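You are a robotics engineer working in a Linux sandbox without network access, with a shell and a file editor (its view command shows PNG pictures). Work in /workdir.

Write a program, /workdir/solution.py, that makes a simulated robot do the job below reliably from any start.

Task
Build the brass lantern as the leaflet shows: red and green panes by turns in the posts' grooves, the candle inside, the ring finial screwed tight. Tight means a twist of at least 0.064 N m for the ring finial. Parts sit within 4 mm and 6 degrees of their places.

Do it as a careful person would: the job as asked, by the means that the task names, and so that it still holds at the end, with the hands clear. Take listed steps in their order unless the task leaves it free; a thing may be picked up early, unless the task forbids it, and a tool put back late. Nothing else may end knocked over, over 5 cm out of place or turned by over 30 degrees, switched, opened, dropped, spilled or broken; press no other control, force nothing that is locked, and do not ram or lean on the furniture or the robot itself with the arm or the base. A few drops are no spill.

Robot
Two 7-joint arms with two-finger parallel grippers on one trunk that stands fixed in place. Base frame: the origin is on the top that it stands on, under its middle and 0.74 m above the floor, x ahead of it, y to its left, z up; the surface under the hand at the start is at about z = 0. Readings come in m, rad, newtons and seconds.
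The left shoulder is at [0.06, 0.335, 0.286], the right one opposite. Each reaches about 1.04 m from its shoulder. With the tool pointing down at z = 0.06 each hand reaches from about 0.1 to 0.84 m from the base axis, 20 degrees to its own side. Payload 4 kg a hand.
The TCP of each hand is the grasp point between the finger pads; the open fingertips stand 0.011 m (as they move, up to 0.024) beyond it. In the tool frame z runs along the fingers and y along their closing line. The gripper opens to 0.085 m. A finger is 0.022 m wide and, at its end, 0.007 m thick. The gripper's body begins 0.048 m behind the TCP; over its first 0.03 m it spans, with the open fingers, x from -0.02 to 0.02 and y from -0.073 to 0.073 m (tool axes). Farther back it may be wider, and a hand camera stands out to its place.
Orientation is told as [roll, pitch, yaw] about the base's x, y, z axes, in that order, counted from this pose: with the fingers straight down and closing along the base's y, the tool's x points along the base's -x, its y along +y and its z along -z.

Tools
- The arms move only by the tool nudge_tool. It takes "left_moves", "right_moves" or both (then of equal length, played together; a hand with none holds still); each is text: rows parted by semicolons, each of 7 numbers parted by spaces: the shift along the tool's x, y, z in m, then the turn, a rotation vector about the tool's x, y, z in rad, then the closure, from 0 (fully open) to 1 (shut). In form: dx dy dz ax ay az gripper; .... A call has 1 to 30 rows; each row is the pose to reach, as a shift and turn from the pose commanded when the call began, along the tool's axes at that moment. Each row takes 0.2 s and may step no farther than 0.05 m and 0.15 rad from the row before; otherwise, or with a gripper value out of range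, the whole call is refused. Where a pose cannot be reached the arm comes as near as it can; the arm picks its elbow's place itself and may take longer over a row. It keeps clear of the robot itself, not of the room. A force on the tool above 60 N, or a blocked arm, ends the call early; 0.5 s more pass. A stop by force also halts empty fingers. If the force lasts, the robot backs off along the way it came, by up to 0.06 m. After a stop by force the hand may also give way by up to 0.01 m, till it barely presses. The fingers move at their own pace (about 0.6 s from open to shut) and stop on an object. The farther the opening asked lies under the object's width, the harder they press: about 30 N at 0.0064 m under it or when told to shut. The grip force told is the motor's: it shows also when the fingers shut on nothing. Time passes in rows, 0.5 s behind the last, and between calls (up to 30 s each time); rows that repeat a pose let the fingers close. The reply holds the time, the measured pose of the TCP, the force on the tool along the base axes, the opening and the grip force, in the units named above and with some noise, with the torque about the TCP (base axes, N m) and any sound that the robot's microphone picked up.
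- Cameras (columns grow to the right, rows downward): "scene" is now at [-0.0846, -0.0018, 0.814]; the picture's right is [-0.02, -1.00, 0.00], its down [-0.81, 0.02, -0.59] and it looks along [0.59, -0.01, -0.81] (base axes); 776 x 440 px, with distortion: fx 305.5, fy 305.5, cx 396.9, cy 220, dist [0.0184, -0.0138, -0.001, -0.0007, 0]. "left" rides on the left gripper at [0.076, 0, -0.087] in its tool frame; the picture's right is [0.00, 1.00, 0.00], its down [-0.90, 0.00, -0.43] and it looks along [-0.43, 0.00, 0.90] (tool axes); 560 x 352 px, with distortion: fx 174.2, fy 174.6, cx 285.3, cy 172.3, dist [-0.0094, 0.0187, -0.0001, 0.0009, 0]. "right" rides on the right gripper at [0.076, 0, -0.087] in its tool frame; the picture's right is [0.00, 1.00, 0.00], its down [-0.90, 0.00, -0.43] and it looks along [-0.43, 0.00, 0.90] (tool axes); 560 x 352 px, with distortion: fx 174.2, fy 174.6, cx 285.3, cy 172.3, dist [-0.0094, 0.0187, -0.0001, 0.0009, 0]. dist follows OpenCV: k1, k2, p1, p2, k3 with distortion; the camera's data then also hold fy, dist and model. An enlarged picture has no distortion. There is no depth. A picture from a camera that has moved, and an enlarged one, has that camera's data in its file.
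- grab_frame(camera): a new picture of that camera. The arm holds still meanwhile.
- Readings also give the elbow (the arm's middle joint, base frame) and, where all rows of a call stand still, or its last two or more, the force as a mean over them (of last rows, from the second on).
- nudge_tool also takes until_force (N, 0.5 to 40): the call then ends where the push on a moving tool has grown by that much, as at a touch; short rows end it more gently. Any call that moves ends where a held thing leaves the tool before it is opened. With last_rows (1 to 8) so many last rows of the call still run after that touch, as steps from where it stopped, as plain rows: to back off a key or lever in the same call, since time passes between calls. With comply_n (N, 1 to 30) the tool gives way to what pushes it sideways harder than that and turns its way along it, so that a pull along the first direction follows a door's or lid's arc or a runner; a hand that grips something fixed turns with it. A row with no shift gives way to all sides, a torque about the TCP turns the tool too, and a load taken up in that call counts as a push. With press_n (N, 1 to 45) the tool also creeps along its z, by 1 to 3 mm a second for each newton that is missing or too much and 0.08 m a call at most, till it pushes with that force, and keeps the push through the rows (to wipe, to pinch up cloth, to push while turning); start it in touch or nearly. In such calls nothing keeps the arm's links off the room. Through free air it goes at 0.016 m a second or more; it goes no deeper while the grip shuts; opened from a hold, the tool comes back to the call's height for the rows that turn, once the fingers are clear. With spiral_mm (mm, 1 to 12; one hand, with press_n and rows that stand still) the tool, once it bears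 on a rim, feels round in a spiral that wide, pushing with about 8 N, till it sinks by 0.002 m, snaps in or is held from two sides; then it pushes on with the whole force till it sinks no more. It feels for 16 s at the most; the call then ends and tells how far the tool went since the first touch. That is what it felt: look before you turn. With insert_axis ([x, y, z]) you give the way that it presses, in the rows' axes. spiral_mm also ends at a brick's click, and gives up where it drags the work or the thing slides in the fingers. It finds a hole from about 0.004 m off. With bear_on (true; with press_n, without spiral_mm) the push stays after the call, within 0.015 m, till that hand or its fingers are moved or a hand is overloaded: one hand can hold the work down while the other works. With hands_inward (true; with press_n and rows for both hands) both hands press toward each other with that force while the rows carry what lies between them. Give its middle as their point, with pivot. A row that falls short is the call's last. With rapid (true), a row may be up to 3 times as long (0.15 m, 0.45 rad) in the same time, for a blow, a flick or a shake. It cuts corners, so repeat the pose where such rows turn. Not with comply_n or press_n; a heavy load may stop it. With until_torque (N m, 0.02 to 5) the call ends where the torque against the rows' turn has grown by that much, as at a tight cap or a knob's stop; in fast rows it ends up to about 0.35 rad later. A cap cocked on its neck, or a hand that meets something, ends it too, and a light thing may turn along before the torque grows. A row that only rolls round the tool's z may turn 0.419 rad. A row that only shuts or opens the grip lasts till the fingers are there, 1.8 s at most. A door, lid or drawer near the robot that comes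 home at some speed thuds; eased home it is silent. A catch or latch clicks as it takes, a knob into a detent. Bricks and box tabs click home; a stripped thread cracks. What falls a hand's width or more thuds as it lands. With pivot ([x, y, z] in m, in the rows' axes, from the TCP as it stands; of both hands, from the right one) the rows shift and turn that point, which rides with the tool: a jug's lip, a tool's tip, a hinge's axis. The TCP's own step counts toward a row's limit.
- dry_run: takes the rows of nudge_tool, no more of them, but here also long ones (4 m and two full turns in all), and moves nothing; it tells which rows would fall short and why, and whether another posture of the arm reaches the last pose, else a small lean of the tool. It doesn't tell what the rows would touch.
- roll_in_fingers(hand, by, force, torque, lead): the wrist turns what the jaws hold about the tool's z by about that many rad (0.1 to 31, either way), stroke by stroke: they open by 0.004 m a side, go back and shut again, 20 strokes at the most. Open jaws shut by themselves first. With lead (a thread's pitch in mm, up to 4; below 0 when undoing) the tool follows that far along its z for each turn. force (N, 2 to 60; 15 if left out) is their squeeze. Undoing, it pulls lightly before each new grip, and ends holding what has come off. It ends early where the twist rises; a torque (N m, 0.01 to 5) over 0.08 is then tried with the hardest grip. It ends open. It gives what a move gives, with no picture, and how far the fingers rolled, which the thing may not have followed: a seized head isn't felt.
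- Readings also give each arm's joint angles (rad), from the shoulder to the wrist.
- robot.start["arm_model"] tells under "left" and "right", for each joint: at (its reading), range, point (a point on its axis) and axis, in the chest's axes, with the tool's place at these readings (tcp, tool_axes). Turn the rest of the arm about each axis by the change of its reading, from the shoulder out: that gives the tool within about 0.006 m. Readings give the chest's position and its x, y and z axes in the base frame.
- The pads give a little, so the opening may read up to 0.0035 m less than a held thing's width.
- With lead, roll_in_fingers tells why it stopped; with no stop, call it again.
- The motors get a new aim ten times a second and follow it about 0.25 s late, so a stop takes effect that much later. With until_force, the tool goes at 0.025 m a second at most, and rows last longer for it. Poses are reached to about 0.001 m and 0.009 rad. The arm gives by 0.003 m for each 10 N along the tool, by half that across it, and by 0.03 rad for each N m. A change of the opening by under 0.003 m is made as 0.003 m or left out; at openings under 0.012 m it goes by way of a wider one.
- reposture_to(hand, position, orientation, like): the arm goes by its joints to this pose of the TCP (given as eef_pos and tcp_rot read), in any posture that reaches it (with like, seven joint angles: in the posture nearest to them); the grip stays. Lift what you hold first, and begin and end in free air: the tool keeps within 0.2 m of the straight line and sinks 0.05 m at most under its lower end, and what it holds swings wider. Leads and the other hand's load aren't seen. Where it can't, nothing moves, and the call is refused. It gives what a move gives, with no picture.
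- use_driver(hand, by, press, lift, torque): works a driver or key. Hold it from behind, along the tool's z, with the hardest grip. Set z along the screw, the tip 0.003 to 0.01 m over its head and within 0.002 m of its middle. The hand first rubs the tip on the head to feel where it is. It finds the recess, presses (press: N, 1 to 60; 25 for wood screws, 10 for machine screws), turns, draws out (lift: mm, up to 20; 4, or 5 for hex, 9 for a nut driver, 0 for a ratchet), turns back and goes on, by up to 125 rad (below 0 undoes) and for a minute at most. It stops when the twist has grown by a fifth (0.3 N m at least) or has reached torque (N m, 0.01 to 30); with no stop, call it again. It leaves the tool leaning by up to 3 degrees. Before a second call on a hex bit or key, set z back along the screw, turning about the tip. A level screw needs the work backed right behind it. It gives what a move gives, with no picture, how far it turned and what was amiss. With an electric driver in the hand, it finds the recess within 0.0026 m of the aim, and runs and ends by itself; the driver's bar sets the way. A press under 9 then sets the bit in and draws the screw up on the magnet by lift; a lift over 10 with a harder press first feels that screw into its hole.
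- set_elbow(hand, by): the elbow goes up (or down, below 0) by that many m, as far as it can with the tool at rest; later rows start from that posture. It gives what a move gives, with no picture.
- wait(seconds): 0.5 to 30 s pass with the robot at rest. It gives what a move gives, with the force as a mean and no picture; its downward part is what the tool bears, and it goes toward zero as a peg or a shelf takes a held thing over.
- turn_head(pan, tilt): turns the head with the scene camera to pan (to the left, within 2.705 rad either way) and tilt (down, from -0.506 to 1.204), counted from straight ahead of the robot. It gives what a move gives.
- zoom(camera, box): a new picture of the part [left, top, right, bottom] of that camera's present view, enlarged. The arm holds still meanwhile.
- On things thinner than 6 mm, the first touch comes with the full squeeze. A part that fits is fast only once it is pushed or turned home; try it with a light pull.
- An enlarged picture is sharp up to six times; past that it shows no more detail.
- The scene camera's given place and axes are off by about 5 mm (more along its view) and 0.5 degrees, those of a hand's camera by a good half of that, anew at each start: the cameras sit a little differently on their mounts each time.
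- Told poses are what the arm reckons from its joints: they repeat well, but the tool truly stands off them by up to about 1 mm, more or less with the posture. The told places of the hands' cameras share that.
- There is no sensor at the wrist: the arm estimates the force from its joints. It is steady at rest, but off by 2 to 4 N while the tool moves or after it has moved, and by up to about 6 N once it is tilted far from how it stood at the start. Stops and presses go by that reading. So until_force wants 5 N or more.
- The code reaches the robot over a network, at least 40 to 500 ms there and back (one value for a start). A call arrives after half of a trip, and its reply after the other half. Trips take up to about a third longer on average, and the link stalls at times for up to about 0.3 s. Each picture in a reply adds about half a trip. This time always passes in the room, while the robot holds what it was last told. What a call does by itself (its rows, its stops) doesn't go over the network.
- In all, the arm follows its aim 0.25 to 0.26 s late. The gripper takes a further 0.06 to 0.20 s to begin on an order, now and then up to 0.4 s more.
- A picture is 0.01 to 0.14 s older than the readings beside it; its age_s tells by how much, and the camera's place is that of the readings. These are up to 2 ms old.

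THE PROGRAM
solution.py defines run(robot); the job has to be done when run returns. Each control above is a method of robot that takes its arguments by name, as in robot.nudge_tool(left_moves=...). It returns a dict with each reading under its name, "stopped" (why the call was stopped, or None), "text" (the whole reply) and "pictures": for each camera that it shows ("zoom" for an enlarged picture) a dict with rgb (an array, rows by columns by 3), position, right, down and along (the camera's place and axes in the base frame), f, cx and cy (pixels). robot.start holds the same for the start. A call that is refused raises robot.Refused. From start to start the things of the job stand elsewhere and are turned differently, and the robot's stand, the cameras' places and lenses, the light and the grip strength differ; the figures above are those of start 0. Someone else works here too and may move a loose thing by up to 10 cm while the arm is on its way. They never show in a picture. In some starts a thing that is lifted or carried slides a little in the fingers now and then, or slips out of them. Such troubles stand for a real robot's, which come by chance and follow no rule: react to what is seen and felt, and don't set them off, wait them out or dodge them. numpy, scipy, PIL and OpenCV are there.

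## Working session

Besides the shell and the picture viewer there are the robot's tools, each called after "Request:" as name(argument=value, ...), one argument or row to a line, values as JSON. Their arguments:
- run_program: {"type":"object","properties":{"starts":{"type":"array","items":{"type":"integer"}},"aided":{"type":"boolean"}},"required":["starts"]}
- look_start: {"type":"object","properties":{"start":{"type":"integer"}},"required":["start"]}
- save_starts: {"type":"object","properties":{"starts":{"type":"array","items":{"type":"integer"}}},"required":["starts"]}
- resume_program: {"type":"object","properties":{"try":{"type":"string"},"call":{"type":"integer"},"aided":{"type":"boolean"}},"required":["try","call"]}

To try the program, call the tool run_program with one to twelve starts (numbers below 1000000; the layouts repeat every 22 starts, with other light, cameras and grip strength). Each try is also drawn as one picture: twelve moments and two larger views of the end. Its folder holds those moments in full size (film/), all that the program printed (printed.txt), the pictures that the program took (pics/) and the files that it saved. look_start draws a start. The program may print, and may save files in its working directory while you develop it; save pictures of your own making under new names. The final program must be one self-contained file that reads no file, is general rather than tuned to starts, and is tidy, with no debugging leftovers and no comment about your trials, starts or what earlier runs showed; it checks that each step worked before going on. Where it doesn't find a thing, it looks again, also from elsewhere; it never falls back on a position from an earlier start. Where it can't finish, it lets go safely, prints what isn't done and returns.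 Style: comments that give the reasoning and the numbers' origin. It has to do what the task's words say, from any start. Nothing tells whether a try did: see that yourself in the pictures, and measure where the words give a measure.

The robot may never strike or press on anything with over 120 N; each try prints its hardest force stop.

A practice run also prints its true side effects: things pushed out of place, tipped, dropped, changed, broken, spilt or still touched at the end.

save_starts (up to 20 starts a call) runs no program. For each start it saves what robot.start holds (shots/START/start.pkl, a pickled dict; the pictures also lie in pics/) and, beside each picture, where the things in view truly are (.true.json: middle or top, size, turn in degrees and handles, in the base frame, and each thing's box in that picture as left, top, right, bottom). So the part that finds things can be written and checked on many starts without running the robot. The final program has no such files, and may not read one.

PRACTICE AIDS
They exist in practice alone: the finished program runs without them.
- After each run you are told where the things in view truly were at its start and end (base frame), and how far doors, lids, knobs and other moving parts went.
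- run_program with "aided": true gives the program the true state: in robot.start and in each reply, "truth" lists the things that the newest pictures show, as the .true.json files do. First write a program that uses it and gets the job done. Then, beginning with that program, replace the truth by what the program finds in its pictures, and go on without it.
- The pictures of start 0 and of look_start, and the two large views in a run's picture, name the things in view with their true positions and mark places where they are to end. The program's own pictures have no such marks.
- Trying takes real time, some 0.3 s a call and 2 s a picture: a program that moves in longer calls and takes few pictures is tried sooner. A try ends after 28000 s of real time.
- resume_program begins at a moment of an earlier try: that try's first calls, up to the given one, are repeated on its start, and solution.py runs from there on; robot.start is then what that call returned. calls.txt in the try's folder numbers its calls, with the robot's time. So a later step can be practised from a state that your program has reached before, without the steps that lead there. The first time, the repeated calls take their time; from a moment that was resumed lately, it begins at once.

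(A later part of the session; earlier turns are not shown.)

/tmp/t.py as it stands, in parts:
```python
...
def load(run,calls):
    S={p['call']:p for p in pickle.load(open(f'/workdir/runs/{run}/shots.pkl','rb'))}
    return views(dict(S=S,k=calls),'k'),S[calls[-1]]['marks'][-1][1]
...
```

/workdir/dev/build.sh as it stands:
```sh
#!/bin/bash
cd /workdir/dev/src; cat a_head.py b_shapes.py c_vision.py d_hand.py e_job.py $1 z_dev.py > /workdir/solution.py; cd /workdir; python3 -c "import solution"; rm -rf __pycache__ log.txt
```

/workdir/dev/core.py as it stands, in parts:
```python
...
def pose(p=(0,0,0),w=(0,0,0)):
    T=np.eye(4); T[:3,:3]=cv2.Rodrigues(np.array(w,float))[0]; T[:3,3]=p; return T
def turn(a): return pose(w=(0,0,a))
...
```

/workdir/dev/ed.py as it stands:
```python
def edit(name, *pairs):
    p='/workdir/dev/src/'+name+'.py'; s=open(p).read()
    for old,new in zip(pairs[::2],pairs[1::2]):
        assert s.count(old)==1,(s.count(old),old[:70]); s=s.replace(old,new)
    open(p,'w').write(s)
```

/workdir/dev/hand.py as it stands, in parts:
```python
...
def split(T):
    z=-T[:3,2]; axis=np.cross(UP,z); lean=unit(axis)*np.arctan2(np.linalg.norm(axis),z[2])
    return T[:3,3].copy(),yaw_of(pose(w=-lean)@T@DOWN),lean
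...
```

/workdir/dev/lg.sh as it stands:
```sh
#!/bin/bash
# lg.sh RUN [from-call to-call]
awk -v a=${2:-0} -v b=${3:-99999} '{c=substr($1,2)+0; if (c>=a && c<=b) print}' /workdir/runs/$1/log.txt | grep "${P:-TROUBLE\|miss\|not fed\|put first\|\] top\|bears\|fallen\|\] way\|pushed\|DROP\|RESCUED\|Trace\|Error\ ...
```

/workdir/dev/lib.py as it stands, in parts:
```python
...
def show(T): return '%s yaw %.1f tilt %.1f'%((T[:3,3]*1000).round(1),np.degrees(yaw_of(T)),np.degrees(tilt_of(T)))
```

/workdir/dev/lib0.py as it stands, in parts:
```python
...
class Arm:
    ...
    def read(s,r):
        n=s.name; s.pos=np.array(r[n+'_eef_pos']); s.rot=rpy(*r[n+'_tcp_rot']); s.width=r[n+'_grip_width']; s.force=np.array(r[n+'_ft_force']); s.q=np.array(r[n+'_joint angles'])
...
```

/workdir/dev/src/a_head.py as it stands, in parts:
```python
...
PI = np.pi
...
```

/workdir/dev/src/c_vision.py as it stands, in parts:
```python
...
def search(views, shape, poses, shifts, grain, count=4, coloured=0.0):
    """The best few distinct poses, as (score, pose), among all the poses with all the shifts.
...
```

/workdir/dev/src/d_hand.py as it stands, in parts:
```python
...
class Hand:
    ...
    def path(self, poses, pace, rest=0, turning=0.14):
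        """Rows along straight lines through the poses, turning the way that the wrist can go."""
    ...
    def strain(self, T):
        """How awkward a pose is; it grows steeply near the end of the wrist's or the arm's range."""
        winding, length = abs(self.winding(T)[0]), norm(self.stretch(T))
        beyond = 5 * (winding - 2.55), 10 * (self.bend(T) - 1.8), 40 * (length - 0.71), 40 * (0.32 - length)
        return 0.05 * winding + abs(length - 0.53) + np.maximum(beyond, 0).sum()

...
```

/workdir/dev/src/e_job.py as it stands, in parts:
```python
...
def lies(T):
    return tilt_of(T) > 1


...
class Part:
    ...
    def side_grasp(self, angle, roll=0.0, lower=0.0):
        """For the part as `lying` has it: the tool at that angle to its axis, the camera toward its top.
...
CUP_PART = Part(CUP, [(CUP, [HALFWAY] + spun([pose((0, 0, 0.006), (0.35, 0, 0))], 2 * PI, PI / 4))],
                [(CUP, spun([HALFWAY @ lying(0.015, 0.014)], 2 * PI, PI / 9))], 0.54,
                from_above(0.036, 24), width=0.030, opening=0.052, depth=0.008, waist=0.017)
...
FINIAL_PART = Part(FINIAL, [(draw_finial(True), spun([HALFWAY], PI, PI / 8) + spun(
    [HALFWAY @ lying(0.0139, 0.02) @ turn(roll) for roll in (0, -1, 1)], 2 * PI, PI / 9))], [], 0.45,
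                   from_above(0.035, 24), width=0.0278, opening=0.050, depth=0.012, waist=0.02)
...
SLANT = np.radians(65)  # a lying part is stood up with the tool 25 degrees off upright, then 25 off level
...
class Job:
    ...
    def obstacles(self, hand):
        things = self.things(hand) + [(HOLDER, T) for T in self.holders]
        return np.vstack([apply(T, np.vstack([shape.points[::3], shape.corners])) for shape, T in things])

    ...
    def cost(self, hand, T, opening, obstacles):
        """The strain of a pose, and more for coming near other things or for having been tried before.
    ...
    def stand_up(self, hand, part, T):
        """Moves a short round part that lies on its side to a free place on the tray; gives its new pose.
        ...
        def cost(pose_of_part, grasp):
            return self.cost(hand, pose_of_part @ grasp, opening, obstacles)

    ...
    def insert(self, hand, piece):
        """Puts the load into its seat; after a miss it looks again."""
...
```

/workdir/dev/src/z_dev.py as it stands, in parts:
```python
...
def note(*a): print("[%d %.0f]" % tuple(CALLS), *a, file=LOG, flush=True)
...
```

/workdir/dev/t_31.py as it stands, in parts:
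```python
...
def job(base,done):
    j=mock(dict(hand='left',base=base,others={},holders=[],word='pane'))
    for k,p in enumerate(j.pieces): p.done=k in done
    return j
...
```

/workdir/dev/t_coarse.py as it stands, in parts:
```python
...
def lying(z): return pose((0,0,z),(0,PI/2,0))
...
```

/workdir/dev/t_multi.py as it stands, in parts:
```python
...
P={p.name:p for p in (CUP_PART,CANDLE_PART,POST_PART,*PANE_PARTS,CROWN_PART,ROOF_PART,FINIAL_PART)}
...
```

View /workdir/runs/032_start74/film.png

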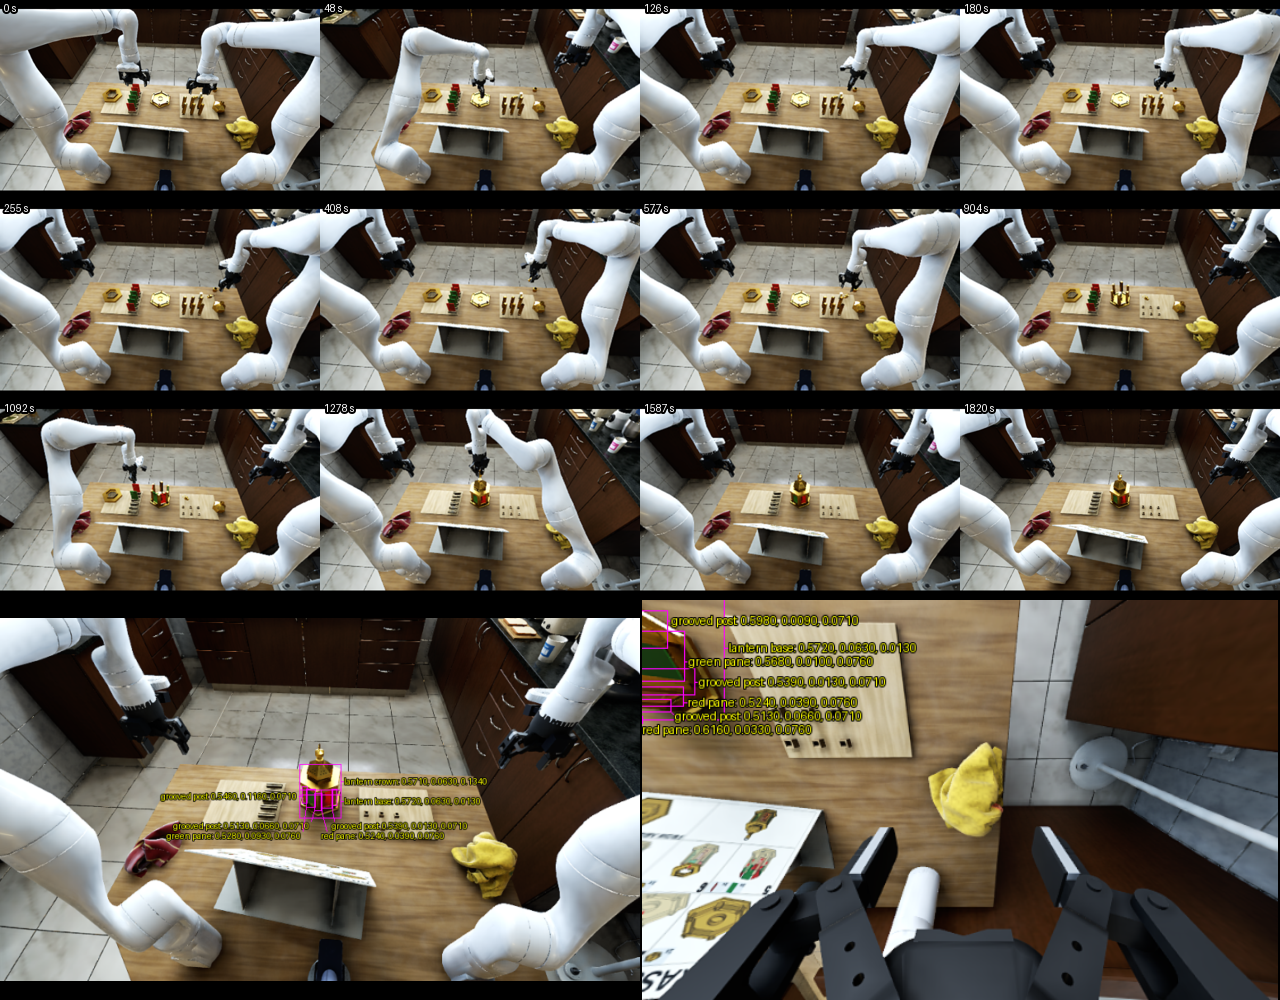

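```bash
cd /workdir; python3 - <<'E'
import json,glob
for s in range(0,20):
    f=glob.glob(f'shots/{s}/pics/*scene*.true.json')
    if not f: print(s,'none'); continue
    d=json.load(open(f[0]))
    if s==0: print(d if len(str(d))<2500 else str(d)[:2500])
    L=d if isinstance(d,list) else d.get('things',d)
    for t in L:
        if 'leaf' in t.get('name','') or 'instr' in t.get('name',''): print(s,t)
E
sed -n 747,911p runs/032_start74/log.txt | grep -v "nudge . \[[^]]* 0.3[0-9]* *\]" | cut -c1-170 | head -90
```

```text
{'time_s': 0.0, 'things': [{'name': 'lantern base', 'centre': [0.514, 0.006, 0.013], 'size': [0.164, 0.142, 0.026], 'yaw': 30.0, 'tilt': 0, 'foot_top_z': [0.0, 0.026], 'box': [364, 198, 414, 235]}, {'name': 'grooved post', 'centre': [0.451, -0.26, 0.067], 'size': [0.016, 0.024, 0.117], 'yaw': 0.0, 'tilt': 0, 'foot_top_z': [0.009, 0.126], 'box': [470, 205, 486, 230]}, {'name': 'grooved post', 'centre': [0.451, -0.207, 0.067], 'size': [0.016, 0.024, 0.117], 'yaw': 0.0, 'tilt': 0, 'foot_top_z': [0.009, 0.126], 'box': [453, 205, 467, 230]}, {'name': 'grooved post', 'centre': [0.45, -0.154, 0.067], 'size': [0.016, 0.024, 0.117], 'yaw': 0.0, 'tilt': 0, 'foot_top_z': [0.009, 0.126], 'box': [437, 206, 449, 231]}, {'name': 'grooved post', 'centre': [0.507, -0.26, 0.067], 'size': [0.016, 0.024, 0.117], 'yaw': 0.0, 'tilt': 0, 'foot_top_z': [0.009, 0.126], 'box': [468, 191, 482, 216]}, {'name': 'grooved post', 'centre': [0.507, -0.207, 0.067], 'size': [0.016, 0.024, 0.117], 'yaw': 0.0, 'tilt': 0, 'foot_top_z': [0.009, 0.126], 'box': [451, 191, 464, 217]}, {'name': 'grooved post', 'centre': [0.506, -0.154, 0.067], 'size': [0.016, 0.024, 0.117], 'yaw': 0.0, 'tilt': 0, 'foot_top_z': [0.009, 0.126], 'box': [435, 192, 446, 217]}, {'name': 'red pane', 'centre': [0.61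, 0.181, 0.058], 'size': [0.05, 0.003, 0.1], 'yaw': 85.0, 'tilt': 0, 'foot_top_z': [0.008, 0.108], 'box': [327, 174, 346, 194]}, {'name': 'green pane', 'centre': [0.54, 0.187, 0.058], 'size': [0.05, 0.003, 0.1], 'yaw': 85.0, 'tilt': 0, 'foot_top_z': [0.008, 0.108], 'box': [322, 190, 342, 210]}, {'name': 'red pane', 'centre': [0.575, 0.184, 0.058], 'size': [0.05, 0.003, 0.1], 'yaw': 85.0, 'tilt': 0, 'foot_top_z': [0.008, 0.108], 'box': [324, 182, 344, 201]}, {'name': 'green pane', 'centre': [0.471, 0.193, 0.058], 'size': [0.05, 0.003, 0.1], 'yaw': 85.0, 'tilt': 0, 'foot_top_z': [0.008, 0.108], 'box': [318, 208, 339, 227]}, {'name': 'red pane', 'centre': [0.436, 0.196, 0.058], 'size': [0.05, 0.003, 0.1], 'yaw': 85.0, 'tilt': 0, 'foot_top_z': [0.008, 0.108], 'box': [314, 217, 336, 236]}, {'name': 'green pane', 'centre': [0.506, 0.19, 0.058], 'size': [0.05, 0.003, 0.1], 'yaw': 85.0, 'tilt': 0, 'foot_top_z': [0.008, 0.108], 'box': [320, 199, 341, 218]}, {'name': 'candle cup', 'centre': [0.553, -0.425, 0.014], 'size': [0.03, 0.03, 0.028], 'yaw': 164.0, 'tilt': 0, 'foot_top_z': [0.0, 0.028], 'box': [511, 198, 522, 210]}, {'name': 'lantern candle', 'centre': [0.629, -0.242, 0.039], 'size': [0.021, 0.021, 0.062], 'yaw': 
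[583 1408] TROUBLE no finial is to be seen
[583 1408] STATE finial
[587 1415] survey finial []
[591 1421] survey finial []
[595 1428] survey finial []
[599 1434] survey finial []
[603 1441] survey finial [(0.43, '[302.7 -11.9  17.9] y156.6 t90.0')]
[605 1452]    . nudge r [ 0.2748 -0.0709  0.1913] F [2.5, -0.7, 2.6] M [0.28, 0.15, 0.06] w 0.0501 q7 0.063  
[606 1452] believe finial 0.64 tint 0.86 [323.4   4.7   8.4] y112.4 t6.6 [-0.09 -0.07  0.99]
[607 1455]    . nudge r [0.3214 0.0022 0.0855] F [3.8, -0.6, 5.0] M [0.11, 0.34, 0.1] w 0.0504 q7 -0.079  
[608 1455] believe finial 0.26 tint 0.26 [322.5   2.3  12.5] y113.0 t4.3 [-0.07  0.02  1.  ]
[608 1455] TROUBLE the finial is not where it was seen
[609 1457]    . nudge r [0.3195 0.0001 0.1239] F [0.5, -1.0, 0.2] M [0.18, 0.15, -0.12] w 0.0501 q7 -0.052  
[609 1457] STATE finial
[613 1463] survey finial []
[618 1474] survey finial []
[623 1483] survey finial []
[627 1492] survey finial []
[631 1508] survey finial []
[636 1518] survey finial []
[640 1524] survey finial []
[640 1524] TROUBLE no finial is to be seen
[640 1524] STATE finial
[644 1531] survey finial []
[648 1538] survey finial []
[652 1544] survey finial []
[656 1550] survey finial []
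[660 1556] survey finial []
[665 1568] survey finial []
[669 1576] survey finial []
[669 1576] TROUBLE no finial is to be seen
[669 1576] STATE finial
[673 1589] survey finial []
[677 1601] survey finial []
[681 1608] survey finial [(0.49, '[ 354.5 -507.3   17.9] y-170.0 t90.0'), (0.47, '[ 386.  -409.3   17.9] y30.0 t90.0')]
[682 1620]    . nudge r [ 0.2875 -0.484   0.191 ] F [0.6, -0.6, 0.8] M [0.16, 0.22, 0.03] w 0.0501 q7 0.152  
[683 1620] believe finial 0.4 tint 0.68 [ 360.  -518.4    8.2] y90.2 t2.7 [-0.02  0.04  1.  ]
[683 1620] TROUBLE the finial is not where it was seen
[684 1622]    . nudge r [ 0.2872 -0.4843  0.2309] F [2.2, -1.1, 0.1] M [0.2, 0.32, -0.17] w 0.0501 q7 0.086  
[684 1622] STATE finial
[688 1626] survey finial []
[692 1640] survey finial []
[696 1648] survey finial [(0.47, '[ 385.3 -401.9   17.9] y50.0 t90.0'), (0.46, '[ 406.5 -501.3   17.9] y16.6 t90.0')]
[697 1658]    . nudge r [ 0.2932 -0.3925  0.1892] F [1.2, -0.9, -0.3] M [0.19, 0.33, 0.03] w 0.0501 q7 0.278  
[698 1658] believe finial 0.35 tint 0.51 [ 373.  -383.     2.9] y68.0 t5.3 [-0.04 -0.08  1.  ]
[698 1658] TROUBLE the finial is not where it was seen
[699 1661]    . nudge r [ 0.2931 -0.3925  0.2298] F [2.0, -0.3, -0.5] M [0.16, 0.2, -0.05] w 0.0501 q7 0.241  
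[699 1661] STATE finial
[703 1666] survey finial []
[707 1680] survey finial []
[711 1688] survey finial [(0.47, '[ 408.5 -501.3   17.9] y36.6 t90.0')]
[712 1698]    . nudge r [ 0.3314 -0.52    0.1905] F [1.9, -0.4, 0.1] M [0.19, 0.35, 0.05] w 0.0501 q7 0.723  
[713 1698] believe finial 0.37 tint 0.94 [ 423.3 -525.3   24.3] y13.0 t86.2 [-0.27  0.96  0.07]
[713 1698] TROUBLE the finial is not where it was seen
[714 1701]    . nudge r [ 0.3311 -0.5199  0.2311] F [0.6, 0.6, -1.7] M [-0.07, 0.1, -0.07] w 0.0501 q7 0.688  
[714 1701] STATE finial
[718 1706] survey finial []
[722 1720] survey finial []
[726 1727] survey finial []
[730 1738] survey finial []
[734 1752] survey finial []
[739 1762] survey finial []
[743 1768] survey finial []
[743 1768] TROUBLE no finial is to be seen
[743 1768] STATE finial
[747 1775] survey finial []
[751 1781] survey finial []
[755 1787] survey finial []
[759 1793] survey finial []
[763 1800] survey finial [(0.42, '[281.7 -14.9  17.9] y156.6 t90.0')]
[765 1810]    . nudge r [ 0.253  -0.0741  0.1903] F [3.9, 1.6, 2.5] M [-0.1, 0.36, 0.2] w 0.0501 q7 -0.023  
[766 1810] believe finial 0.61 tint 0.84 [304.3   1.2   7.2] y135.2 t6.0 [-0.1  -0.04  0.99]
[767 1814]    . nudge r [ 0.3027 -0.0003  0.085 ] F [2.5, -1.4, 2.8] M [0.34, 0.16, 0.15] w 0.0504 q7 -0.201  
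[768 1814] believe finial 0.27 tint 0.29 [302.5  -1.9  12.8] y136.4 t7.6 [-0.03  0.13  0.99]
[768 1814] TROUBLE the finial is not where it was seen
[769 1816]    . nudge r [ 0.3014 -0.0021  0.1233] F [1.9, 0.6, 0.4] M [0.01, 0.42, -0.05] w 0.0501 q7 -0.162  
[770 1820] end real 7189 cpu 401
```

```bash
cd /workdir; for r in 032_start56 032_start57 032_start95; do echo $r; grep -n "roll_in" runs/$r/calls.txt | head; done; P='TROUBLE\|plan\|believe finial\|set down\|gripped' W=190 dev/lg.sh 032_start57 30 130
```

```text
032_start56
318:318 759.2 s roll_in_fingers
325:325 829.2 s roll_in_fingers
329:329 883.6 s roll_in_fingers
333:333 901.4 s roll_in_fingers
032_start57
391:391 933.5 s roll_in_fingers
398:398 992.7 s roll_in_fingers
402:402 1059.1 s roll_in_fingers
406:406 1076.0 s roll_in_fingers
032_start95
303:303 725.6 s roll_in_fingers
310:310 796.6 s roll_in_fingers
314:314 851.5 s roll_in_fingers
318:318 869.7 s roll_in_fingers
[49 120] believe finial 0.74 tint 1.0 [ 637.9 -194.3   21.5] y-50.2 t89.9 [-0.77 -0.64  0.  ]
[51 123] believe finial 0.75 tint 1.0 [ 638.  -194.3   21.7] y-50.4 t90.1 [-0.77 -0.64 -0.  ]
[51 123] plan 2.23 False [ 582.  -322.5   21.9] y26.6 t90.0
[56 133] gripped 0.0275 [ 622.4 -207.5   32.1] y39.8 t179.6
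[58 140] set down [ 582.  -323.1   22.1] y45.0 t89.9
[62 146] believe finial 0.75 tint 0.96 [ 586.4 -322.6   23.2] y0.3 t89.2 [-0.   -1.    0.01]
[64 150] believe finial 0.8 tint 0.96 [ 586.5 -322.4   21.9] y-0.3 t90.3 [-0.   -1.   -0.01]
[64 150] plan 0.3 True [ 609.5 -372.5    8. ] y-90.0 t0.0
[69 160] gripped 0.0168 [ 586.1 -348.3   34.9] y-90.1 t154.9
[70 162] TROUBLE the fingers missed the finial
[77 179] believe finial 0.75 tint 0.96 [ 579.4 -350.8   22.9] y5.1 t89.4 [ 0.08 -1.    0.01]
[79 183] believe finial 0.79 tint 0.96 [ 579.4 -350.7   22.2] y4.8 t90.0 [ 0.08 -1.   -0.  ]
[79 183] plan 6.54 False [ 554.5 -322.5   21.9] y26.6 t90.0
[84 198] TROUBLE the fingers met something on their way to the finial
[91 215] believe finial 0.75 tint 0.96 [ 579.3 -351.    23. ] y-175.8 t89.1 [ 0.08 -1.    0.02]
[93 219] believe finial 0.75 tint 0.96 [ 579.3 -350.6   21.9] y-175.0 t90.2 [ 0.09 -1.   -0.  ]
[93 219] plan 6.59 True [ 609.5 -252.5    8. ] y90.0 t0.0
[98 234] TROUBLE the fingers met something on their way to the finial
[105 251] believe finial 0.76 tint 0.96 [ 579.3 -350.8   22.8] y5.0 t89.5 [ 0.08 -1.    0.01]
[107 254] believe finial 0.8 tint 0.96 [ 579.4 -350.7   21.9] y4.7 t90.1 [ 0.08 -1.   -0.  ]
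[107 254] plan 7.07 False [ 609.5 -272.5   21.9] y-153.4 t90.0
[112 270] TROUBLE the fingers met something on their way to the finial
[120 284] gripped 0.03 [ 550.5 -389.6   43. ] y15.3 t179.7
```

```bash
cd /workdir; cat dev/src/z_dev.py; sed -n 1,40p dev/t_multi.py; P='plan\|believe finial\|survey' W=230 dev/lg.sh 032_start74 0 100 | head -40
```

```text
# ---- dev hooks
import pickle, time, traceback
np.set_printoptions(precision=4, suppress=True, linewidth=200)
LOG = open("log.txt", "w"); SHOTS = []; CALLS = [0, 0.0]; JOB = []
def note(*a): print("[%d %.0f]" % tuple(CALLS), *a, file=LOG, flush=True)
def show(T): return "%s y%.1f t%.1f" % ((T[:3, 3] * 1000).round(1), np.degrees(yaw_of(T)), np.degrees(tilt_of(T)))
def mark(views, shape, T):
    for v in views: v.marks.append((shape.name, T, v.pixels(v.edges(shape, inv(v.T) @ T)[1])))
ALL = [BASE_PART, CUP_PART, CANDLE_PART, POST_PART, *PANE_PARTS, CROWN_PART, ROOF_PART, FINIAL_PART]; STATES = {}
def dump(j, what):
    L = lambda T: np.round(T, 6).tolist()
    STATES[CALLS[0]] = dict(busy=j.busy.name, base={h.name: L(T) for h, T in j.base.items()}, hands={h.name: (L(h.fix), h.opening, h.skyline) for h in j.hands},
        pieces=[(L(p.seat), L(p.T), p.done) for p in j.pieces], loose={p.name: L([T for _, T in Ts]) for p, Ts in j.loose.items()}, holders=L(j.holders),
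        home={p.name: L(T) for p, T in j.home.items()}, lost={p.name: L(y) for p, y in j.lost_at.items()})
    note("STATE", getattr(what, "name", what)); pickle.dump(STATES, open("states.pkl", "wb"))
def restore(robot, s):
    j = Job(robot); A = np.array; P = {p.name: p for p in ALL}; j.busy = getattr(j, s["busy"])
    j.base = {getattr(j, n): A(T) for n, T in s["base"].items()}; j.holders = list(A(s["holders"]))
    for n, (fix, o, l) in s["hands"].items(): h = getattr(j, n); h.fix, h.opening, h.skyline = A(fix), o, l
    for h in j.hands:
        r, t = h.pairs[0]; c = (t - r)[:3, 3] - t[:3, :3] @ (0.0001, -0.0311, -0.1121); c[2] = 0
        h.pairs.append((turn(PI) @ r, pose(c) @ turn(PI) @ pose(-c) @ t)); h.relate(h.lens)
    old = list(j.pieces)
    for k, (seat, T, done) in enumerate(s["pieces"]):
        p = j.pieces[k] = min(old, key=lambda p: norm(p.seat - A(seat))); p.T, p.done = A(T), done
    j.loose = {P[n]: [(0.7, T) for T in A(Ts)] for n, Ts in s["loose"].items()}
    j.home = {P[n]: A(T) for n, T in s["home"].items()}; j.lost_at = {P[n]: A(y) if np.ndim(y) else A([0.5, y, 0]) for n, y in s["lost"].items()}
    return j
_look = Hand.look
def look(self, *a, **k):
    v = _look(self, *a, **k); v.marks = []
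    SHOTS.append(dict(rgb=v.rgb, f=v.f, cx=v.centre[0], cy=v.centre[1], position=v.told[:3, 3], right=v.told[:3, 0], down=v.told[:3, 1],
                      along=v.told[:3, 2], fix=self.fix, tool=v.tool, width=self.width, hand=self.name, marks=v.marks, call=CALLS[0]))
    return v
Hand.look = look
class Spy:
    def __init__(s, robot): s.robot = robot; s.start = robot.start; s.Refused = robot.Refused
    def __getattr__(s, name):
        def call(**k):
            r = getattr(s.robot, name)(**k); CALLS[0] += 1; CALLS[1] = r.get("clock", CALLS[1])
            h = "left" if "left_moves" in k or k.get("hand") == "left" else "right"
            odd = [x for x in r if x.split("_")[0] not in ("left", "right") and "joints allow" not in x and "stopped" not in x and x not in ("stopped", "text", "clock", "pictures", "truth", "chest position", "chest axes", "head pan, tilt")]
            if name not in ("zoom", "grab_frame", "dry_run"):
                note("   .", name[:5], h[0], np.array(r[h + "_eef_pos"]), "F", r[h + "_ft_force"], "M", r[h + "_ft_torque"], "w", r[h + "_grip_width"], "q7", r[h + "_joint angles"][6],
                     (r["stopped"] or "")[:90], {x: r[x] for x in odd} or "")
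            if name in ("roll_in_fingers", "dry_run") or "spiral_mm" in k or "press_n" in k: note("   T", [l for l in r["text"].split("\n") if l.split("_")[0] not in ("left", "right") and not l.startswith(("chest", "head", "clock"))])
            return r
        return call
_run = run
def run(robot):
    t = time.time()
    try: _run(Spy(robot))
    except Exception: note(traceback.format_exc()); print(traceback.format_exc()[-90:])
    pickle.dump(SHOTS, open("shots.pkl", "wb")); note("end real", round(time.time() - t), "cpu", round(time.process_time()))
exec(open('/workdir/dev/t_set.py').read())
word=sys.argv[1]; only=sys.argv[2:]
P={p.name:p for p in (CUP_PART,CANDLE_PART,POST_PART,*PANE_PARTS,CROWN_PART,ROOF_PART,FINIAL_PART)}
def mock(s):
    j=Job.__new__(Job); hs=[]
    for n in ('left','right'):
        h=Hand.__new__(Hand); h.name=n; h.side=1 if n=='left' else -1; h.shoulder=np.array([0.06,0.335*h.side,0.286]); h.T=tool((0.5,0.3*h.side,0.3),PI); h.load=None; h.skyline=0.13; h.reaches=lambda *a:True; hs.append(h)
    j.hands=j.left,j.right=hs; j.busy=getattr(j,s['hand']); j.pieces=leaflet(); j.base={h:s['base'] for h in hs}
    j.loose={p:[(0.7,T) for T in s['others'].get(n,[])] for n,p in P.items()}; j.rejected=[]; j.tried=[]; j.holders=s['holders']; j.attempt=0
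    if s['word']=='pane':
        for p in j.pieces[:8]: p.done=True
        j.loose[POST_PART]=[]
    return j
ims=[]; VERBOSE=False
for s in sets():
    if s['word']!=word or only and s['name'] not in only: continue
    vs=views(s,'wide'); t=time.time(); j=mock(s); j.look_round=lambda *a:vs
    parts=[POST_PART] if word=='post' else PANE_PARTS
    for p in j.pieces[:8]: p.done=False
    j.sort_out(*s['rack'][:2],parts); line=''
    for part in parts:
      for m,U in j.loose[part]:
        tr=[x for x in s['truth'] if word=='post' or x['name']==part.name]
        mid=apply(U,part.shape.middle); x=min(tr,key=lambda x:norm(mid-x['centre'])); d=norm(mid-x['centre'])*1000
        line+=' | %s%.2f d%.0f t%.0f/%d'%('' if d<6 else 'X ',m,d,np.degrees(tilt_of(U)),x['tilt'])
    print(s['name'],'t%.0f'%(time.time()-t),line,flush=True)
    pickle.dump({p.name:j.loose[p] for p in parts},open(f'/tmp/loose_{s["name"]}.pkl','wb'))
    ims+=[draw(v,0.8,s['name']) for v in vs]
pickle.dump(ims,open(f'/tmp/ims_{word}.pkl','wb'))
[10 24] survey base [(0.79, '[568.  60.   0.] y56.0 t0.0')]
[26 62] survey crown [(0.88, '[584. 428.   4.] y32.0 t0.0')]
[26 62] survey red pane [(0.83, '[443. 245.   8.] y90.0 t0.0'), (0.71, '[584. 245.   8.] y90.0 t0.0')]
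[26 62] survey green pane [(0.82, '[476. 245.   8.] y90.0 t0.0'), (0.79, '[512. 245.   8.] y90.0 t0.0'), (0.66, '[548. 248.   8.] y97.5 t0.0')]
[31 72] survey base [(0.79, '[571.  66.   0.] y56.0 t0.0')]
[47 109] survey post [(0.76, '[ 508. -156.    9.] y0.0 t0.0'), (0.76, '[ 508. -102.    9.] y0.0 t0.0'), (0.74, '[ 454. -156.    9.] y0.0 t0.0'), (0.74, '[ 454. -105.    9.] y0.0 t0.0'), (0.71, '[ 454. -210.    9.] y0.0 t0.0'), (0.
[47 109] survey roof [(0.65, '[ 511. -351.    4.] y42.0 t0.0')]
[47 109] survey candle [(0.86, '[ 595. -228.    4.] y0.0 t0.0')]
[47 109] survey cup [(0.82, '[ 688. -357.    4.] y0.0 t0.0'), (0.55, '[ 595. -201.    6.] y180.0 t20.1')]
[47 109] survey finial [(0.57, '[ 602.  -206.3   17.9] y-123.4 t90.0')]
[49 126] believe finial 0.74 tint 0.97 [ 603.  -208.7   23.2] y-151.9 t89.5 [-0.47  0.88  0.01]
[51 130] believe finial 0.71 tint 0.96 [ 603.1 -208.8   22.7] y-152.3 t89.9 [-0.46  0.89  0.  ]
[51 130] plan 4.37 False [ 611.  -176.5   21.9] y-153.4 t90.0
[62 153] believe finial 0.71 tint 0.96 [ 615.9 -177.4   23.5] y-91.3 t89.7 [0.   1.   0.01]
[64 156] believe finial 0.75 tint 0.99 [ 616.  -177.4   22.4] y-177.6 t90.0 [0. 1. 0.]
[64 156] plan 2.36 False [ 611.  -176.5   21.9] y-153.4 t90.0
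[75 180] believe finial 0.71 tint 0.96 [ 603.4 -176.4   22.9] y-91.2 t89.5 [0.   1.   0.01]
[77 183] believe finial 0.73 tint 0.99 [ 603.4 -176.6   21.9] y117.0 t90.0 [ 0.  1. -0.]
[77 183] plan 2.81 False [ 603.3 -258.    21.9] y49.1 t90.0
[89 215] believe finial 0.77 tint 0.97 [ 603.3 -258.7   22.9] y23.3 t89.4 [ 0.39 -0.92  0.01]
[91 219] believe finial 0.78 tint 0.99 [ 603.4 -258.5   22.2] y22.9 t90.1 [ 0.39 -0.92 -0.  ]
[91 219] plan 2.36 False [ 603.3 -288.    21.9] y49.1 t90.0
```

```bash
cd /workdir; python3 - <<'E'
import pickle,numpy as np,cv2
ims=[]
for s in (0,1,2,3,5,6,8,9,10,11,13,16):
    d=pickle.load(open(f'shots/{s}/start.pkl','rb'))
    p=d['pictures']['scene']; im=np.ascontiguousarray(p['rgb'][:,:,::-1])
    R=np.array([p['right'],p['down'],p['along']]); c=np.array(p['position'])
    def px(P):
        q=R@(np.array(P)-c); return int(p['cx']+p['f']*q[0]/q[2]),int(p['cy']+p['f']*q[1]/q[2])
    for x in (0.2,0.3,0.35,0.4):
        cv2.line(im,px((x,-0.3,0)),px((x,0.3,0)),(255,0,0),1)
    for y in (-0.3,-0.2,0,0.2,0.3):
        cv2.line(im,px((0.2,y,0)),px((0.4,y,0)),(255,0,0),1)
    im=im[140:420,170:620]; cv2.putText(im,str(s),(5,20),0,0.7,(0,255,255),2); ims.append(im)
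cv2.imwrite('view/a.png',np.vstack([np.hstack(ims[i:i+3]) for i in range(0,12,3)]))
E
```

```text
(no output)
```

View /workdir/view/a.png

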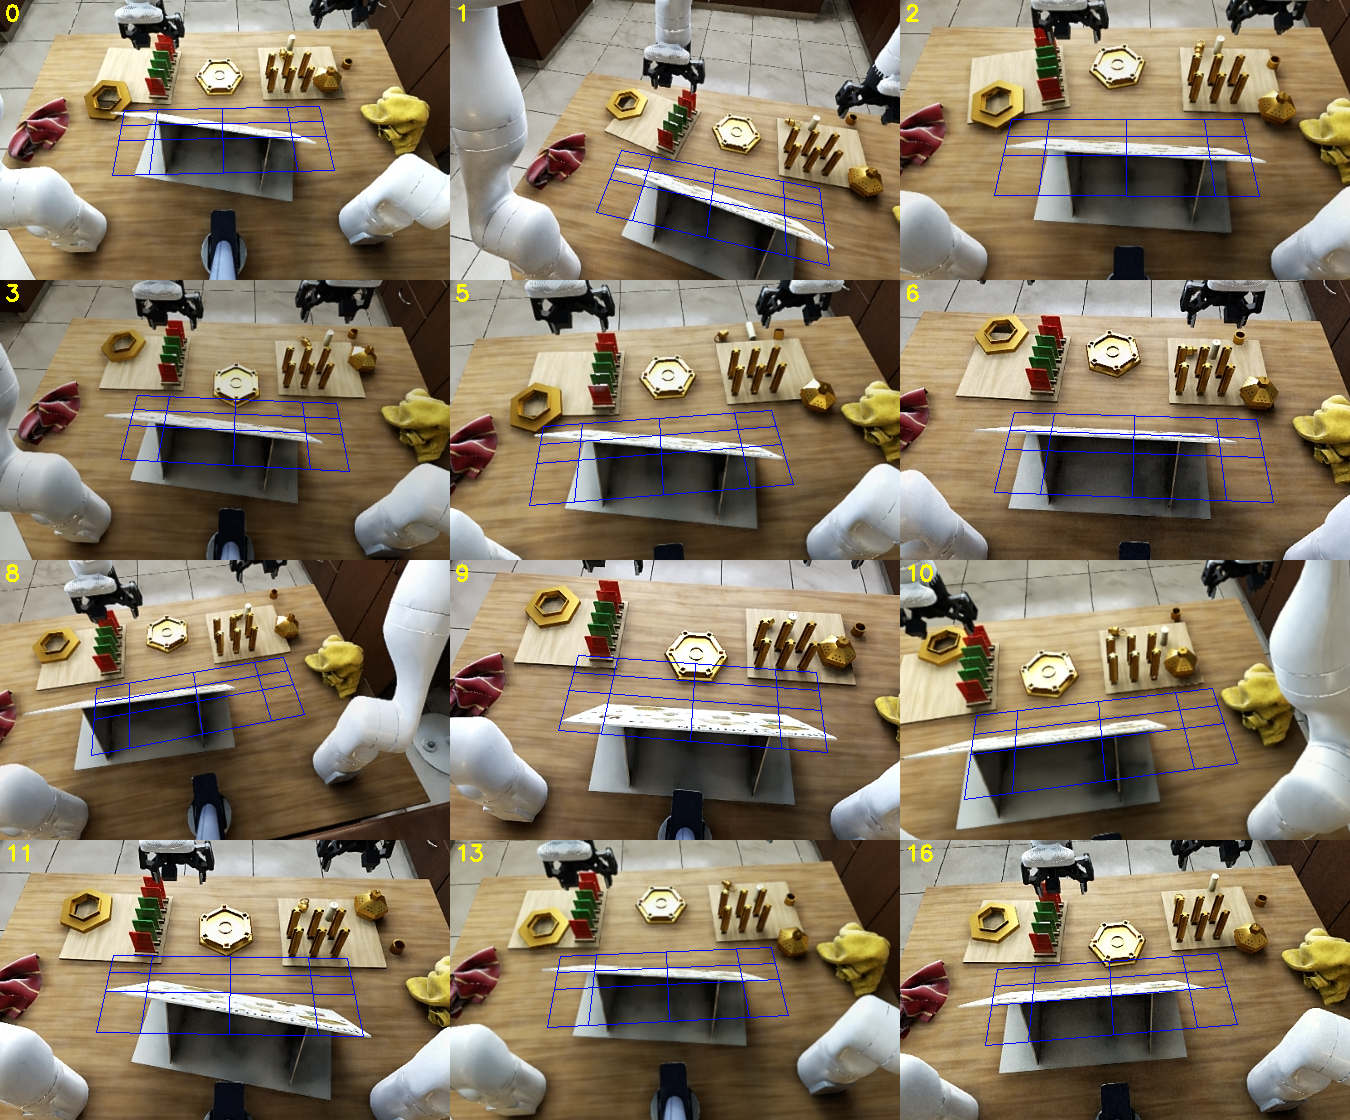

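```bash
cd /workdir; cat > dev/t_33.py <<'E'
exec(open('/workdir/dev/t_31.py').read().split("ims=[]\nfor run")[0])
def from_state(run,k=0):
    S=pickle.load(open(f'/workdir/runs/{run}/states.pkl','rb')); s=S[sorted(S)[k]]; A=np.array
    j=job(A(s['base']['right']),()); j.holders=list(A(s['holders'])); j.loose={P[n]:[(0.7,T) for T in A(Ts)] for n,Ts in s['loose'].items()}
    j.close_in=lambda *a:None; j.take=lambda *a:None; j.set_down=lambda h,T,*a:T
    return j
E
cat > /tmp/a.py <<'E'
exec(open('/workdir/dev/t_33.py').read())
j=from_state('032_start74'); part=FINIAL_PART; j.loose[part]=[]
j.loose[CUP_PART]=[(1,pose((0.688,-0.357,0)))]
hand=j.right; obstacles=j.obstacles(hand); opening=part.width+0.011
middle=np.mean([h[:3,3] for h in j.holders],0); print(middle)
slanted=part.side_grasp(SLANT)
for x in np.linspace(0.02,0.13,5):
  row=''
  for y in np.linspace(-0.15,0.03,7):
    spot=middle*(1,1,0)+(x,y,0.008)
    free=norm((obstacles-spot)[:,:2],axis=1).min()
    c=[(j.cost(hand,pose(spot)@turn(h)@slanted,opening,obstacles),h) for h in np.arange(16)*PI/8]
    c,h=min(c); G=pose(spot)@turn(h)@slanted
    row+=' | f%3.0f c%5.1f s%4.1f'%(free*1000,c,hand.strain(G))
  print('%.3f'%(middle[0]+x),row)
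E
python3 /tmp/a.py; diff <(sed -n '/def stand_up/,/def set_down/p' dev/src_026/e_job.py) <(sed -n '/def stand_up/,/def set_down/p' dev/src/e_job.py)
```

```text
[ 0.481 -0.157  0.009]
0.501  | f  1 c 13.5 s 4.1 | f 28 c 11.7 s 4.6 | f 25 c 18.0 s 5.8 | f  1 c 15.7 s 2.0 | f 13 c 11.2 s 0.2 | f  0 c 13.2 s12.3 | f 13 c  2.6 s 1.0
0.529  | f  7 c 13.9 s 3.3 | f 35 c 21.8 s 8.7 | f 30 c 19.4 s 2.2 | f 12 c 16.5 s 0.2 | f 19 c 20.7 s 0.2 | f 14 c 14.4 s13.5 | f 20 c 11.1 s 1.5
0.556  | f 16 c 12.5 s 6.8 | f 44 c 10.4 s 9.8 | f 33 c 13.8 s 4.2 | f 30 c  9.9 s 0.2 | f 42 c 13.1 s12.6 | f 40 c 11.2 s 8.3 | f 43 c  3.6 s 2.5
0.584  | f 39 c  2.8 s 0.9 | f 39 c 14.0 s13.8 | f 11 c  6.4 s 6.2 | f  6 c  6.4 s 0.1 | f 33 c  7.9 s 7.9 | f 62 c  9.3 s 9.0 | f 69 c  7.5 s 4.9
0.611  | f 66 c  7.1 s 2.2 | f 41 c  9.9 s 1.2 | f 14 c  1.1 s 0.3 | f  9 c  1.0 s 0.1 | f 34 c  1.7 s 1.7 | f 63 c  4.4 s 4.4 | f 92 c  5.2 s 0.2
7c7
<         obstacles, T = self.obstacles(hand), part.face_up(T)
---
>         obstacles, T, opening = self.obstacles(hand), face_up(T), part.width + 0.011
15c15
<             return self.cost(hand, pose_of_part @ grasp, part.opening, obstacles)
---
>             return self.cost(hand, pose_of_part @ grasp, opening, obstacles)
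17c17
<         slanted, square = part.side_grasp(SLANT), part.side_grasp(PI / 2)
---
>         slanted = part.side_grasp(SLANT)
23,24c23,25
<         plans += sorted(((2 + later + cost(T, grasp) + cost(U, grasp), grasp, U)
<                          for later, U in lays for grasp in (square, square @ turn(PI))), key=lambda p: p[0])[:3]
---
>         takes = sorted(((2 + extra + cost(T, grasp), grasp) for extra, grasp in part.side_grasps()), key=lambda p: p[0])
>         plans += [min(((now + cost(U, grasp) + later, grasp, U) for later, U in lays), key=lambda p: p[0])
>                   for now, grasp in takes[:8]]
27c28
<             if hand.reaches(T @ grasp, goal @ grasp):
---
>             if hand.reaches(T @ grasp @ lift(-0.03), goal @ grasp):
31c32,33
<         hand.go(lift(0.1) @ hand.T, lift(0.13) @ T @ grasp @ lift(-0.03))
---
>         self.tried += [T @ grasp, goal @ grasp]
>         self.close_in(hand, T @ grasp, opening)
```

```bash
cd /workdir; cp -r dev/src dev/src_032; cat dev/ed.py; python3 - <<'E'
import sys; sys.path.insert(0,'/workdir/dev'); from ed import edit
edit('e_job','''        # The tray's top reaches 0.16 m behind the posts' middle and 0.18 m to its right.
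        spots = [middle * (1, 1, 0) + (x, y, 0.008)
                 for x, y in product(np.linspace(0.02, 0.13, 5), np.linspace(-0.15, 0.03, 7))]
        spots = [spot for spot in spots if norm((obstacles - spot)[:, :2], axis=1).min() > 0.035]
''','''        # The tray reaches 0.16 m behind the posts' middle and 0.18 m to its right; beyond that is bare table.
        on_tray = product(np.linspace(0.02, 0.13, 5), np.linspace(-0.15, 0.03, 7), [0.008])
        beside = product((0.1, 0.13, 0.16), (-0.22, -0.25), [0])
        spots = [spot for spot in middle * (1, 1, 0) + [*on_tray, *beside]
                 if norm((obstacles - spot)[:, :2], axis=1).min() > 0.035]
''','''        plans = sorted(((cost(T, slanted) + cost(U, slanted), slanted, U) for U in stands), key=lambda p: p[0])[:3]
        lays = sorted(((cost(U, slanted), U) for U in (S @ lying(part.width / 2, part.waist) for S in stands)),
                      key=lambda p: p[0])[:8]
''','''        lays = sorted(((cost(U, slanted), U) for U in (S @ lying(part.width / 2, part.waist) for S in stands)),
                      key=lambda p: p[0])[:8]
        stands = sorted(((cost(U, slanted), U) for U in stands), key=lambda p: p[0])[:3]
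        plans = [(cost(T, slanted) + price - stands[0][0], slanted, U) for price, U in stands]
''','''Moves a short round part that lies on its side to a free place on the tray; gives its new pose.''',
'''Moves a short round part that lies on its side to a free place; gives its new pose.''',
'''        # Laying it down first counts 2, as much as a bump: it is the way out, not the rule.
''','''        # The best place to stand it is needed either way. Laying it down first counts 2, as much as a bump.
''',
'''            note("plan", round(price, 2), grasp is slanted, show(goal))''','''            note("plan", round(price, 2), grasp is slanted, show(goal), "stand", round(stands[0][0], 2))''')
E
dev/build.sh; cat > /tmp/a.py <<'E'
exec(open('/workdir/dev/t_33.py').read())
import glob,re
for run in sorted(glob.glob('/workdir/runs/0[23][26]_start*')):
    run=run.split('/')[-1]
    try: j=from_state(run)
    except Exception as e: continue
    log=open(f'/workdir/runs/{run}/log.txt').read()
    m=re.search(r'believe finial \S+ tint \S+ \[\s*(\S+)\s+(\S+)\s+(\S+)\s*\] y(\S+) t(\S+) \[\s*(\S+)\s+(\S+)',log)
    if not m: continue
    x,y,z,_,_,ax,ay=map(float,m.groups()); part=FINIAL_PART; j.loose[part]=[]
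    T=pose((x/1e3,y/1e3,0.008))@turn(np.arctan2(ay,ax))@lying(part.width/2,0); t=time.time(); print(run,end=' ')
    U=j.stand_up(j.right,part,T)
    if lies(U): print('      ',end=''); j.stand_up(j.right,part,U)
E
python3 /tmp/a.py
```

```text
def edit(name, *pairs):
    p='/workdir/dev/src/'+name+'.py'; s=open(p).read()
    for old,new in zip(pairs[::2],pairs[1::2]):
        assert s.count(old)==1,(s.count(old),old[:70]); s=s.replace(old,new)
    open(p,'w').write(s)
026_start71     plan 0.13 True [ 639.5 -478.5    0. ] y-135.0 t0.0 stand 0.04
026_start74     plan 4.33 False [ 572.8 -387.5   13.9] y49.1 t90.0 stand 0.07
          plan 0.14 True [ 580.5 -406.     0. ] y-112.5 t0.0 stand 0.07
026_start78     plan 1.76 True [ 533.6 -457.     0. ] y-112.5 t0.0 stand 0.08
026_start79     plan 2.23 False [ 584.7 -453.    13.9] y4.1 t90.0 stand 0.05
          plan 0.1 True [ 637.  -471.5    0. ] y-135.0 t0.0 stand 0.05
026_start81     plan 3.13 False [ 581.  -397.    13.9] y-153.4 t90.0 stand 0.05
          plan 0.07 True [ 581. -377.    0.] y-112.5 t0.0 stand 0.05
026_start84     plan 0.1 True [ 609. -459.    0.] y-112.5 t0.0 stand 0.13
026_start85     plan 2.26 False [ 567.2 -348.8   13.9] y26.6 t90.0 stand 0.06
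          plan 0.09 True [ 567.2 -398.8    0. ] y-112.5 t0.0 stand 0.06
032_start105     plan 0.18 True [ 580. -526.    0.] y-135.0 t0.0 stand 0.05
032_start56     plan 2.22 False [ 511.5 -464.2   13.9] y139.1 t90.0 stand 0.08
          plan 0.09 True [ 530.  -456.5    0. ] y-112.5 t0.0 stand 0.08
032_start57     plan 2.23 False [ 582.  -322.5   21.9] y26.6 t90.0 stand 0.04
          plan 0.1 True [ 639.5 -472.5    0. ] y-135.0 t0.0 stand 0.04
032_start74     plan 4.3 False [ 596.9 -390.6   13.9] y161.6 t90.0 stand 0.07
          plan 0.15 True [ 581.  -406.5    0. ] y-112.5 t0.0 stand 0.07
032_start79     plan 2.23 False [ 585.2 -453.    13.9] y4.1 t90.0 stand 0.05
          plan 0.1 True [ 637.5 -471.5    0. ] y-135.0 t0.0 stand 0.05
032_start80     plan 0.32 True [ 638.5 -456.5    0. ] y-135.0 t0.0 stand 0.05
032_start88     plan 2.76 False [ 584.5 -307.5   21.9] y26.6 t90.0 stand 0.07
          plan 0.1 True [ 612.  -457.5    0. ] y-135.0 t0.0 stand 0.07
032_start95     plan 2.26 False [ 587.7 -438.5   13.9] y4.1 t90.0 stand 0.05
          plan 0.1 True [ 640. -457.    0.] y-135.0 t0.0 stand 0.05
```

```bash
cd /workdir; python3 - <<'E'
import sys; sys.path.insert(0,'/workdir/dev'); from ed import edit
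edit('e_job','''        beside = product((0.1, 0.13, 0.16), (-0.22, -0.25), [0])
''','''        beside = product((0.08, 0.11, 0.14, 0.17), [-0.22], [0])
''','''        lays = sorted(((cost(U, slanted), U) for U in (S @ lying(part.width / 2, part.waist) for S in stands)),
                      key=lambda p: p[0])[:8]
        stands = sorted(((cost(U, slanted), U) for U in stands), key=lambda p: p[0])[:3]
''','''        lays = [S @ lying(part.width / 2, part.waist) for S in stands if S[2, 3]]
        lays = sorted(((cost(U, slanted), U) for U in lays), key=lambda p: p[0])[:8]
        # The table counts 1 more than the tray, since cloths lie about there that are not looked for.
        stands = sorted(((cost(U, slanted) + (not U[2, 3]), U) for U in stands), key=lambda p: p[0])[:3]
''','''middle * (1, 1, 0) + [*on_tray, *beside]''','''middle * (1, 1, 0) + [*on_tray, *beside]''')
E
dev/build.sh; python3 /tmp/a.py
```

```text
026_start71     plan 0.13 True [ 582.  -378.5    8. ] y-112.5 t0.0 stand 0.05
026_start74     plan 4.26 False [ 590.5 -306.    21.9] y116.6 t90.0 stand 1.21
          plan 0.17 True [ 620.5 -376.     0. ] y-90.0 t0.0 stand 1.21
026_start78     plan 1.76 True [ 453.6 -357.     8. ] y-90.0 t0.0 stand 0.08
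026_start79     plan 2.23 False [ 579.5 -321.5   21.9] y26.6 t90.0 stand 0.19
          plan 0.1 True [ 607.  -371.5    8. ] y-90.0 t0.0 stand 0.19
026_start81     plan 3.13 False [ 583.5 -287.    21.9] y26.6 t90.0 stand 0.06
          plan 0.1 True [ 501. -307.    8.] y-90.0 t0.0 stand 0.06
026_start84     plan 0.1 True [ 609. -239.    8.] y90.0 t0.0 stand 0.31
026_start85     plan 2.27 False [ 567.2 -278.8   21.9] y26.6 t90.0 stand 0.07
          plan 0.11 True [ 512.2 -298.8    8. ] y-90.0 t0.0 stand 0.07
032_start105     plan 0.18 True [ 555. -396.    8.] y-112.5 t0.0 stand 0.06
032_start56     plan 2.22 False [ 560.  -226.5   21.9] y-153.4 t90.0 stand 0.08
          plan 0.09 True [ 450.  -356.5    8. ] y-90.0 t0.0 stand 0.08
032_start57     plan 2.23 False [ 582.  -322.5   21.9] y26.6 t90.0 stand 0.19
          plan 0.1 True [ 609.5 -372.5    8. ] y-90.0 t0.0 stand 0.19
032_start74     plan 4.36 False [ 611.  -176.5   21.9] y-153.4 t90.0 stand 1.21
          plan 0.15 True [ 621.  -376.5    0. ] y-90.0 t0.0 stand 1.21
032_start79     plan 2.23 False [ 580.  -321.5   21.9] y26.6 t90.0 stand 0.19
          plan 0.1 True [ 607.5 -371.5    8. ] y-90.0 t0.0 stand 0.19
032_start80     plan 0.32 True [ 608.5 -356.5    8. ] y-112.5 t0.0 stand 0.06
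032_start88     plan 2.76 False [ 584.5 -307.5   21.9] y26.6 t90.0 stand 0.44
          plan 0.1 True [ 584.5 -267.5    8. ] y-67.5 t0.0 stand 0.44
032_start95     plan 2.29 False [ 617.7 -338.5   21.9] y4.1 t90.0 stand 0.24
          plan 0.12 True [ 610. -267.    8.] y90.0 t0.0 stand 0.24
```

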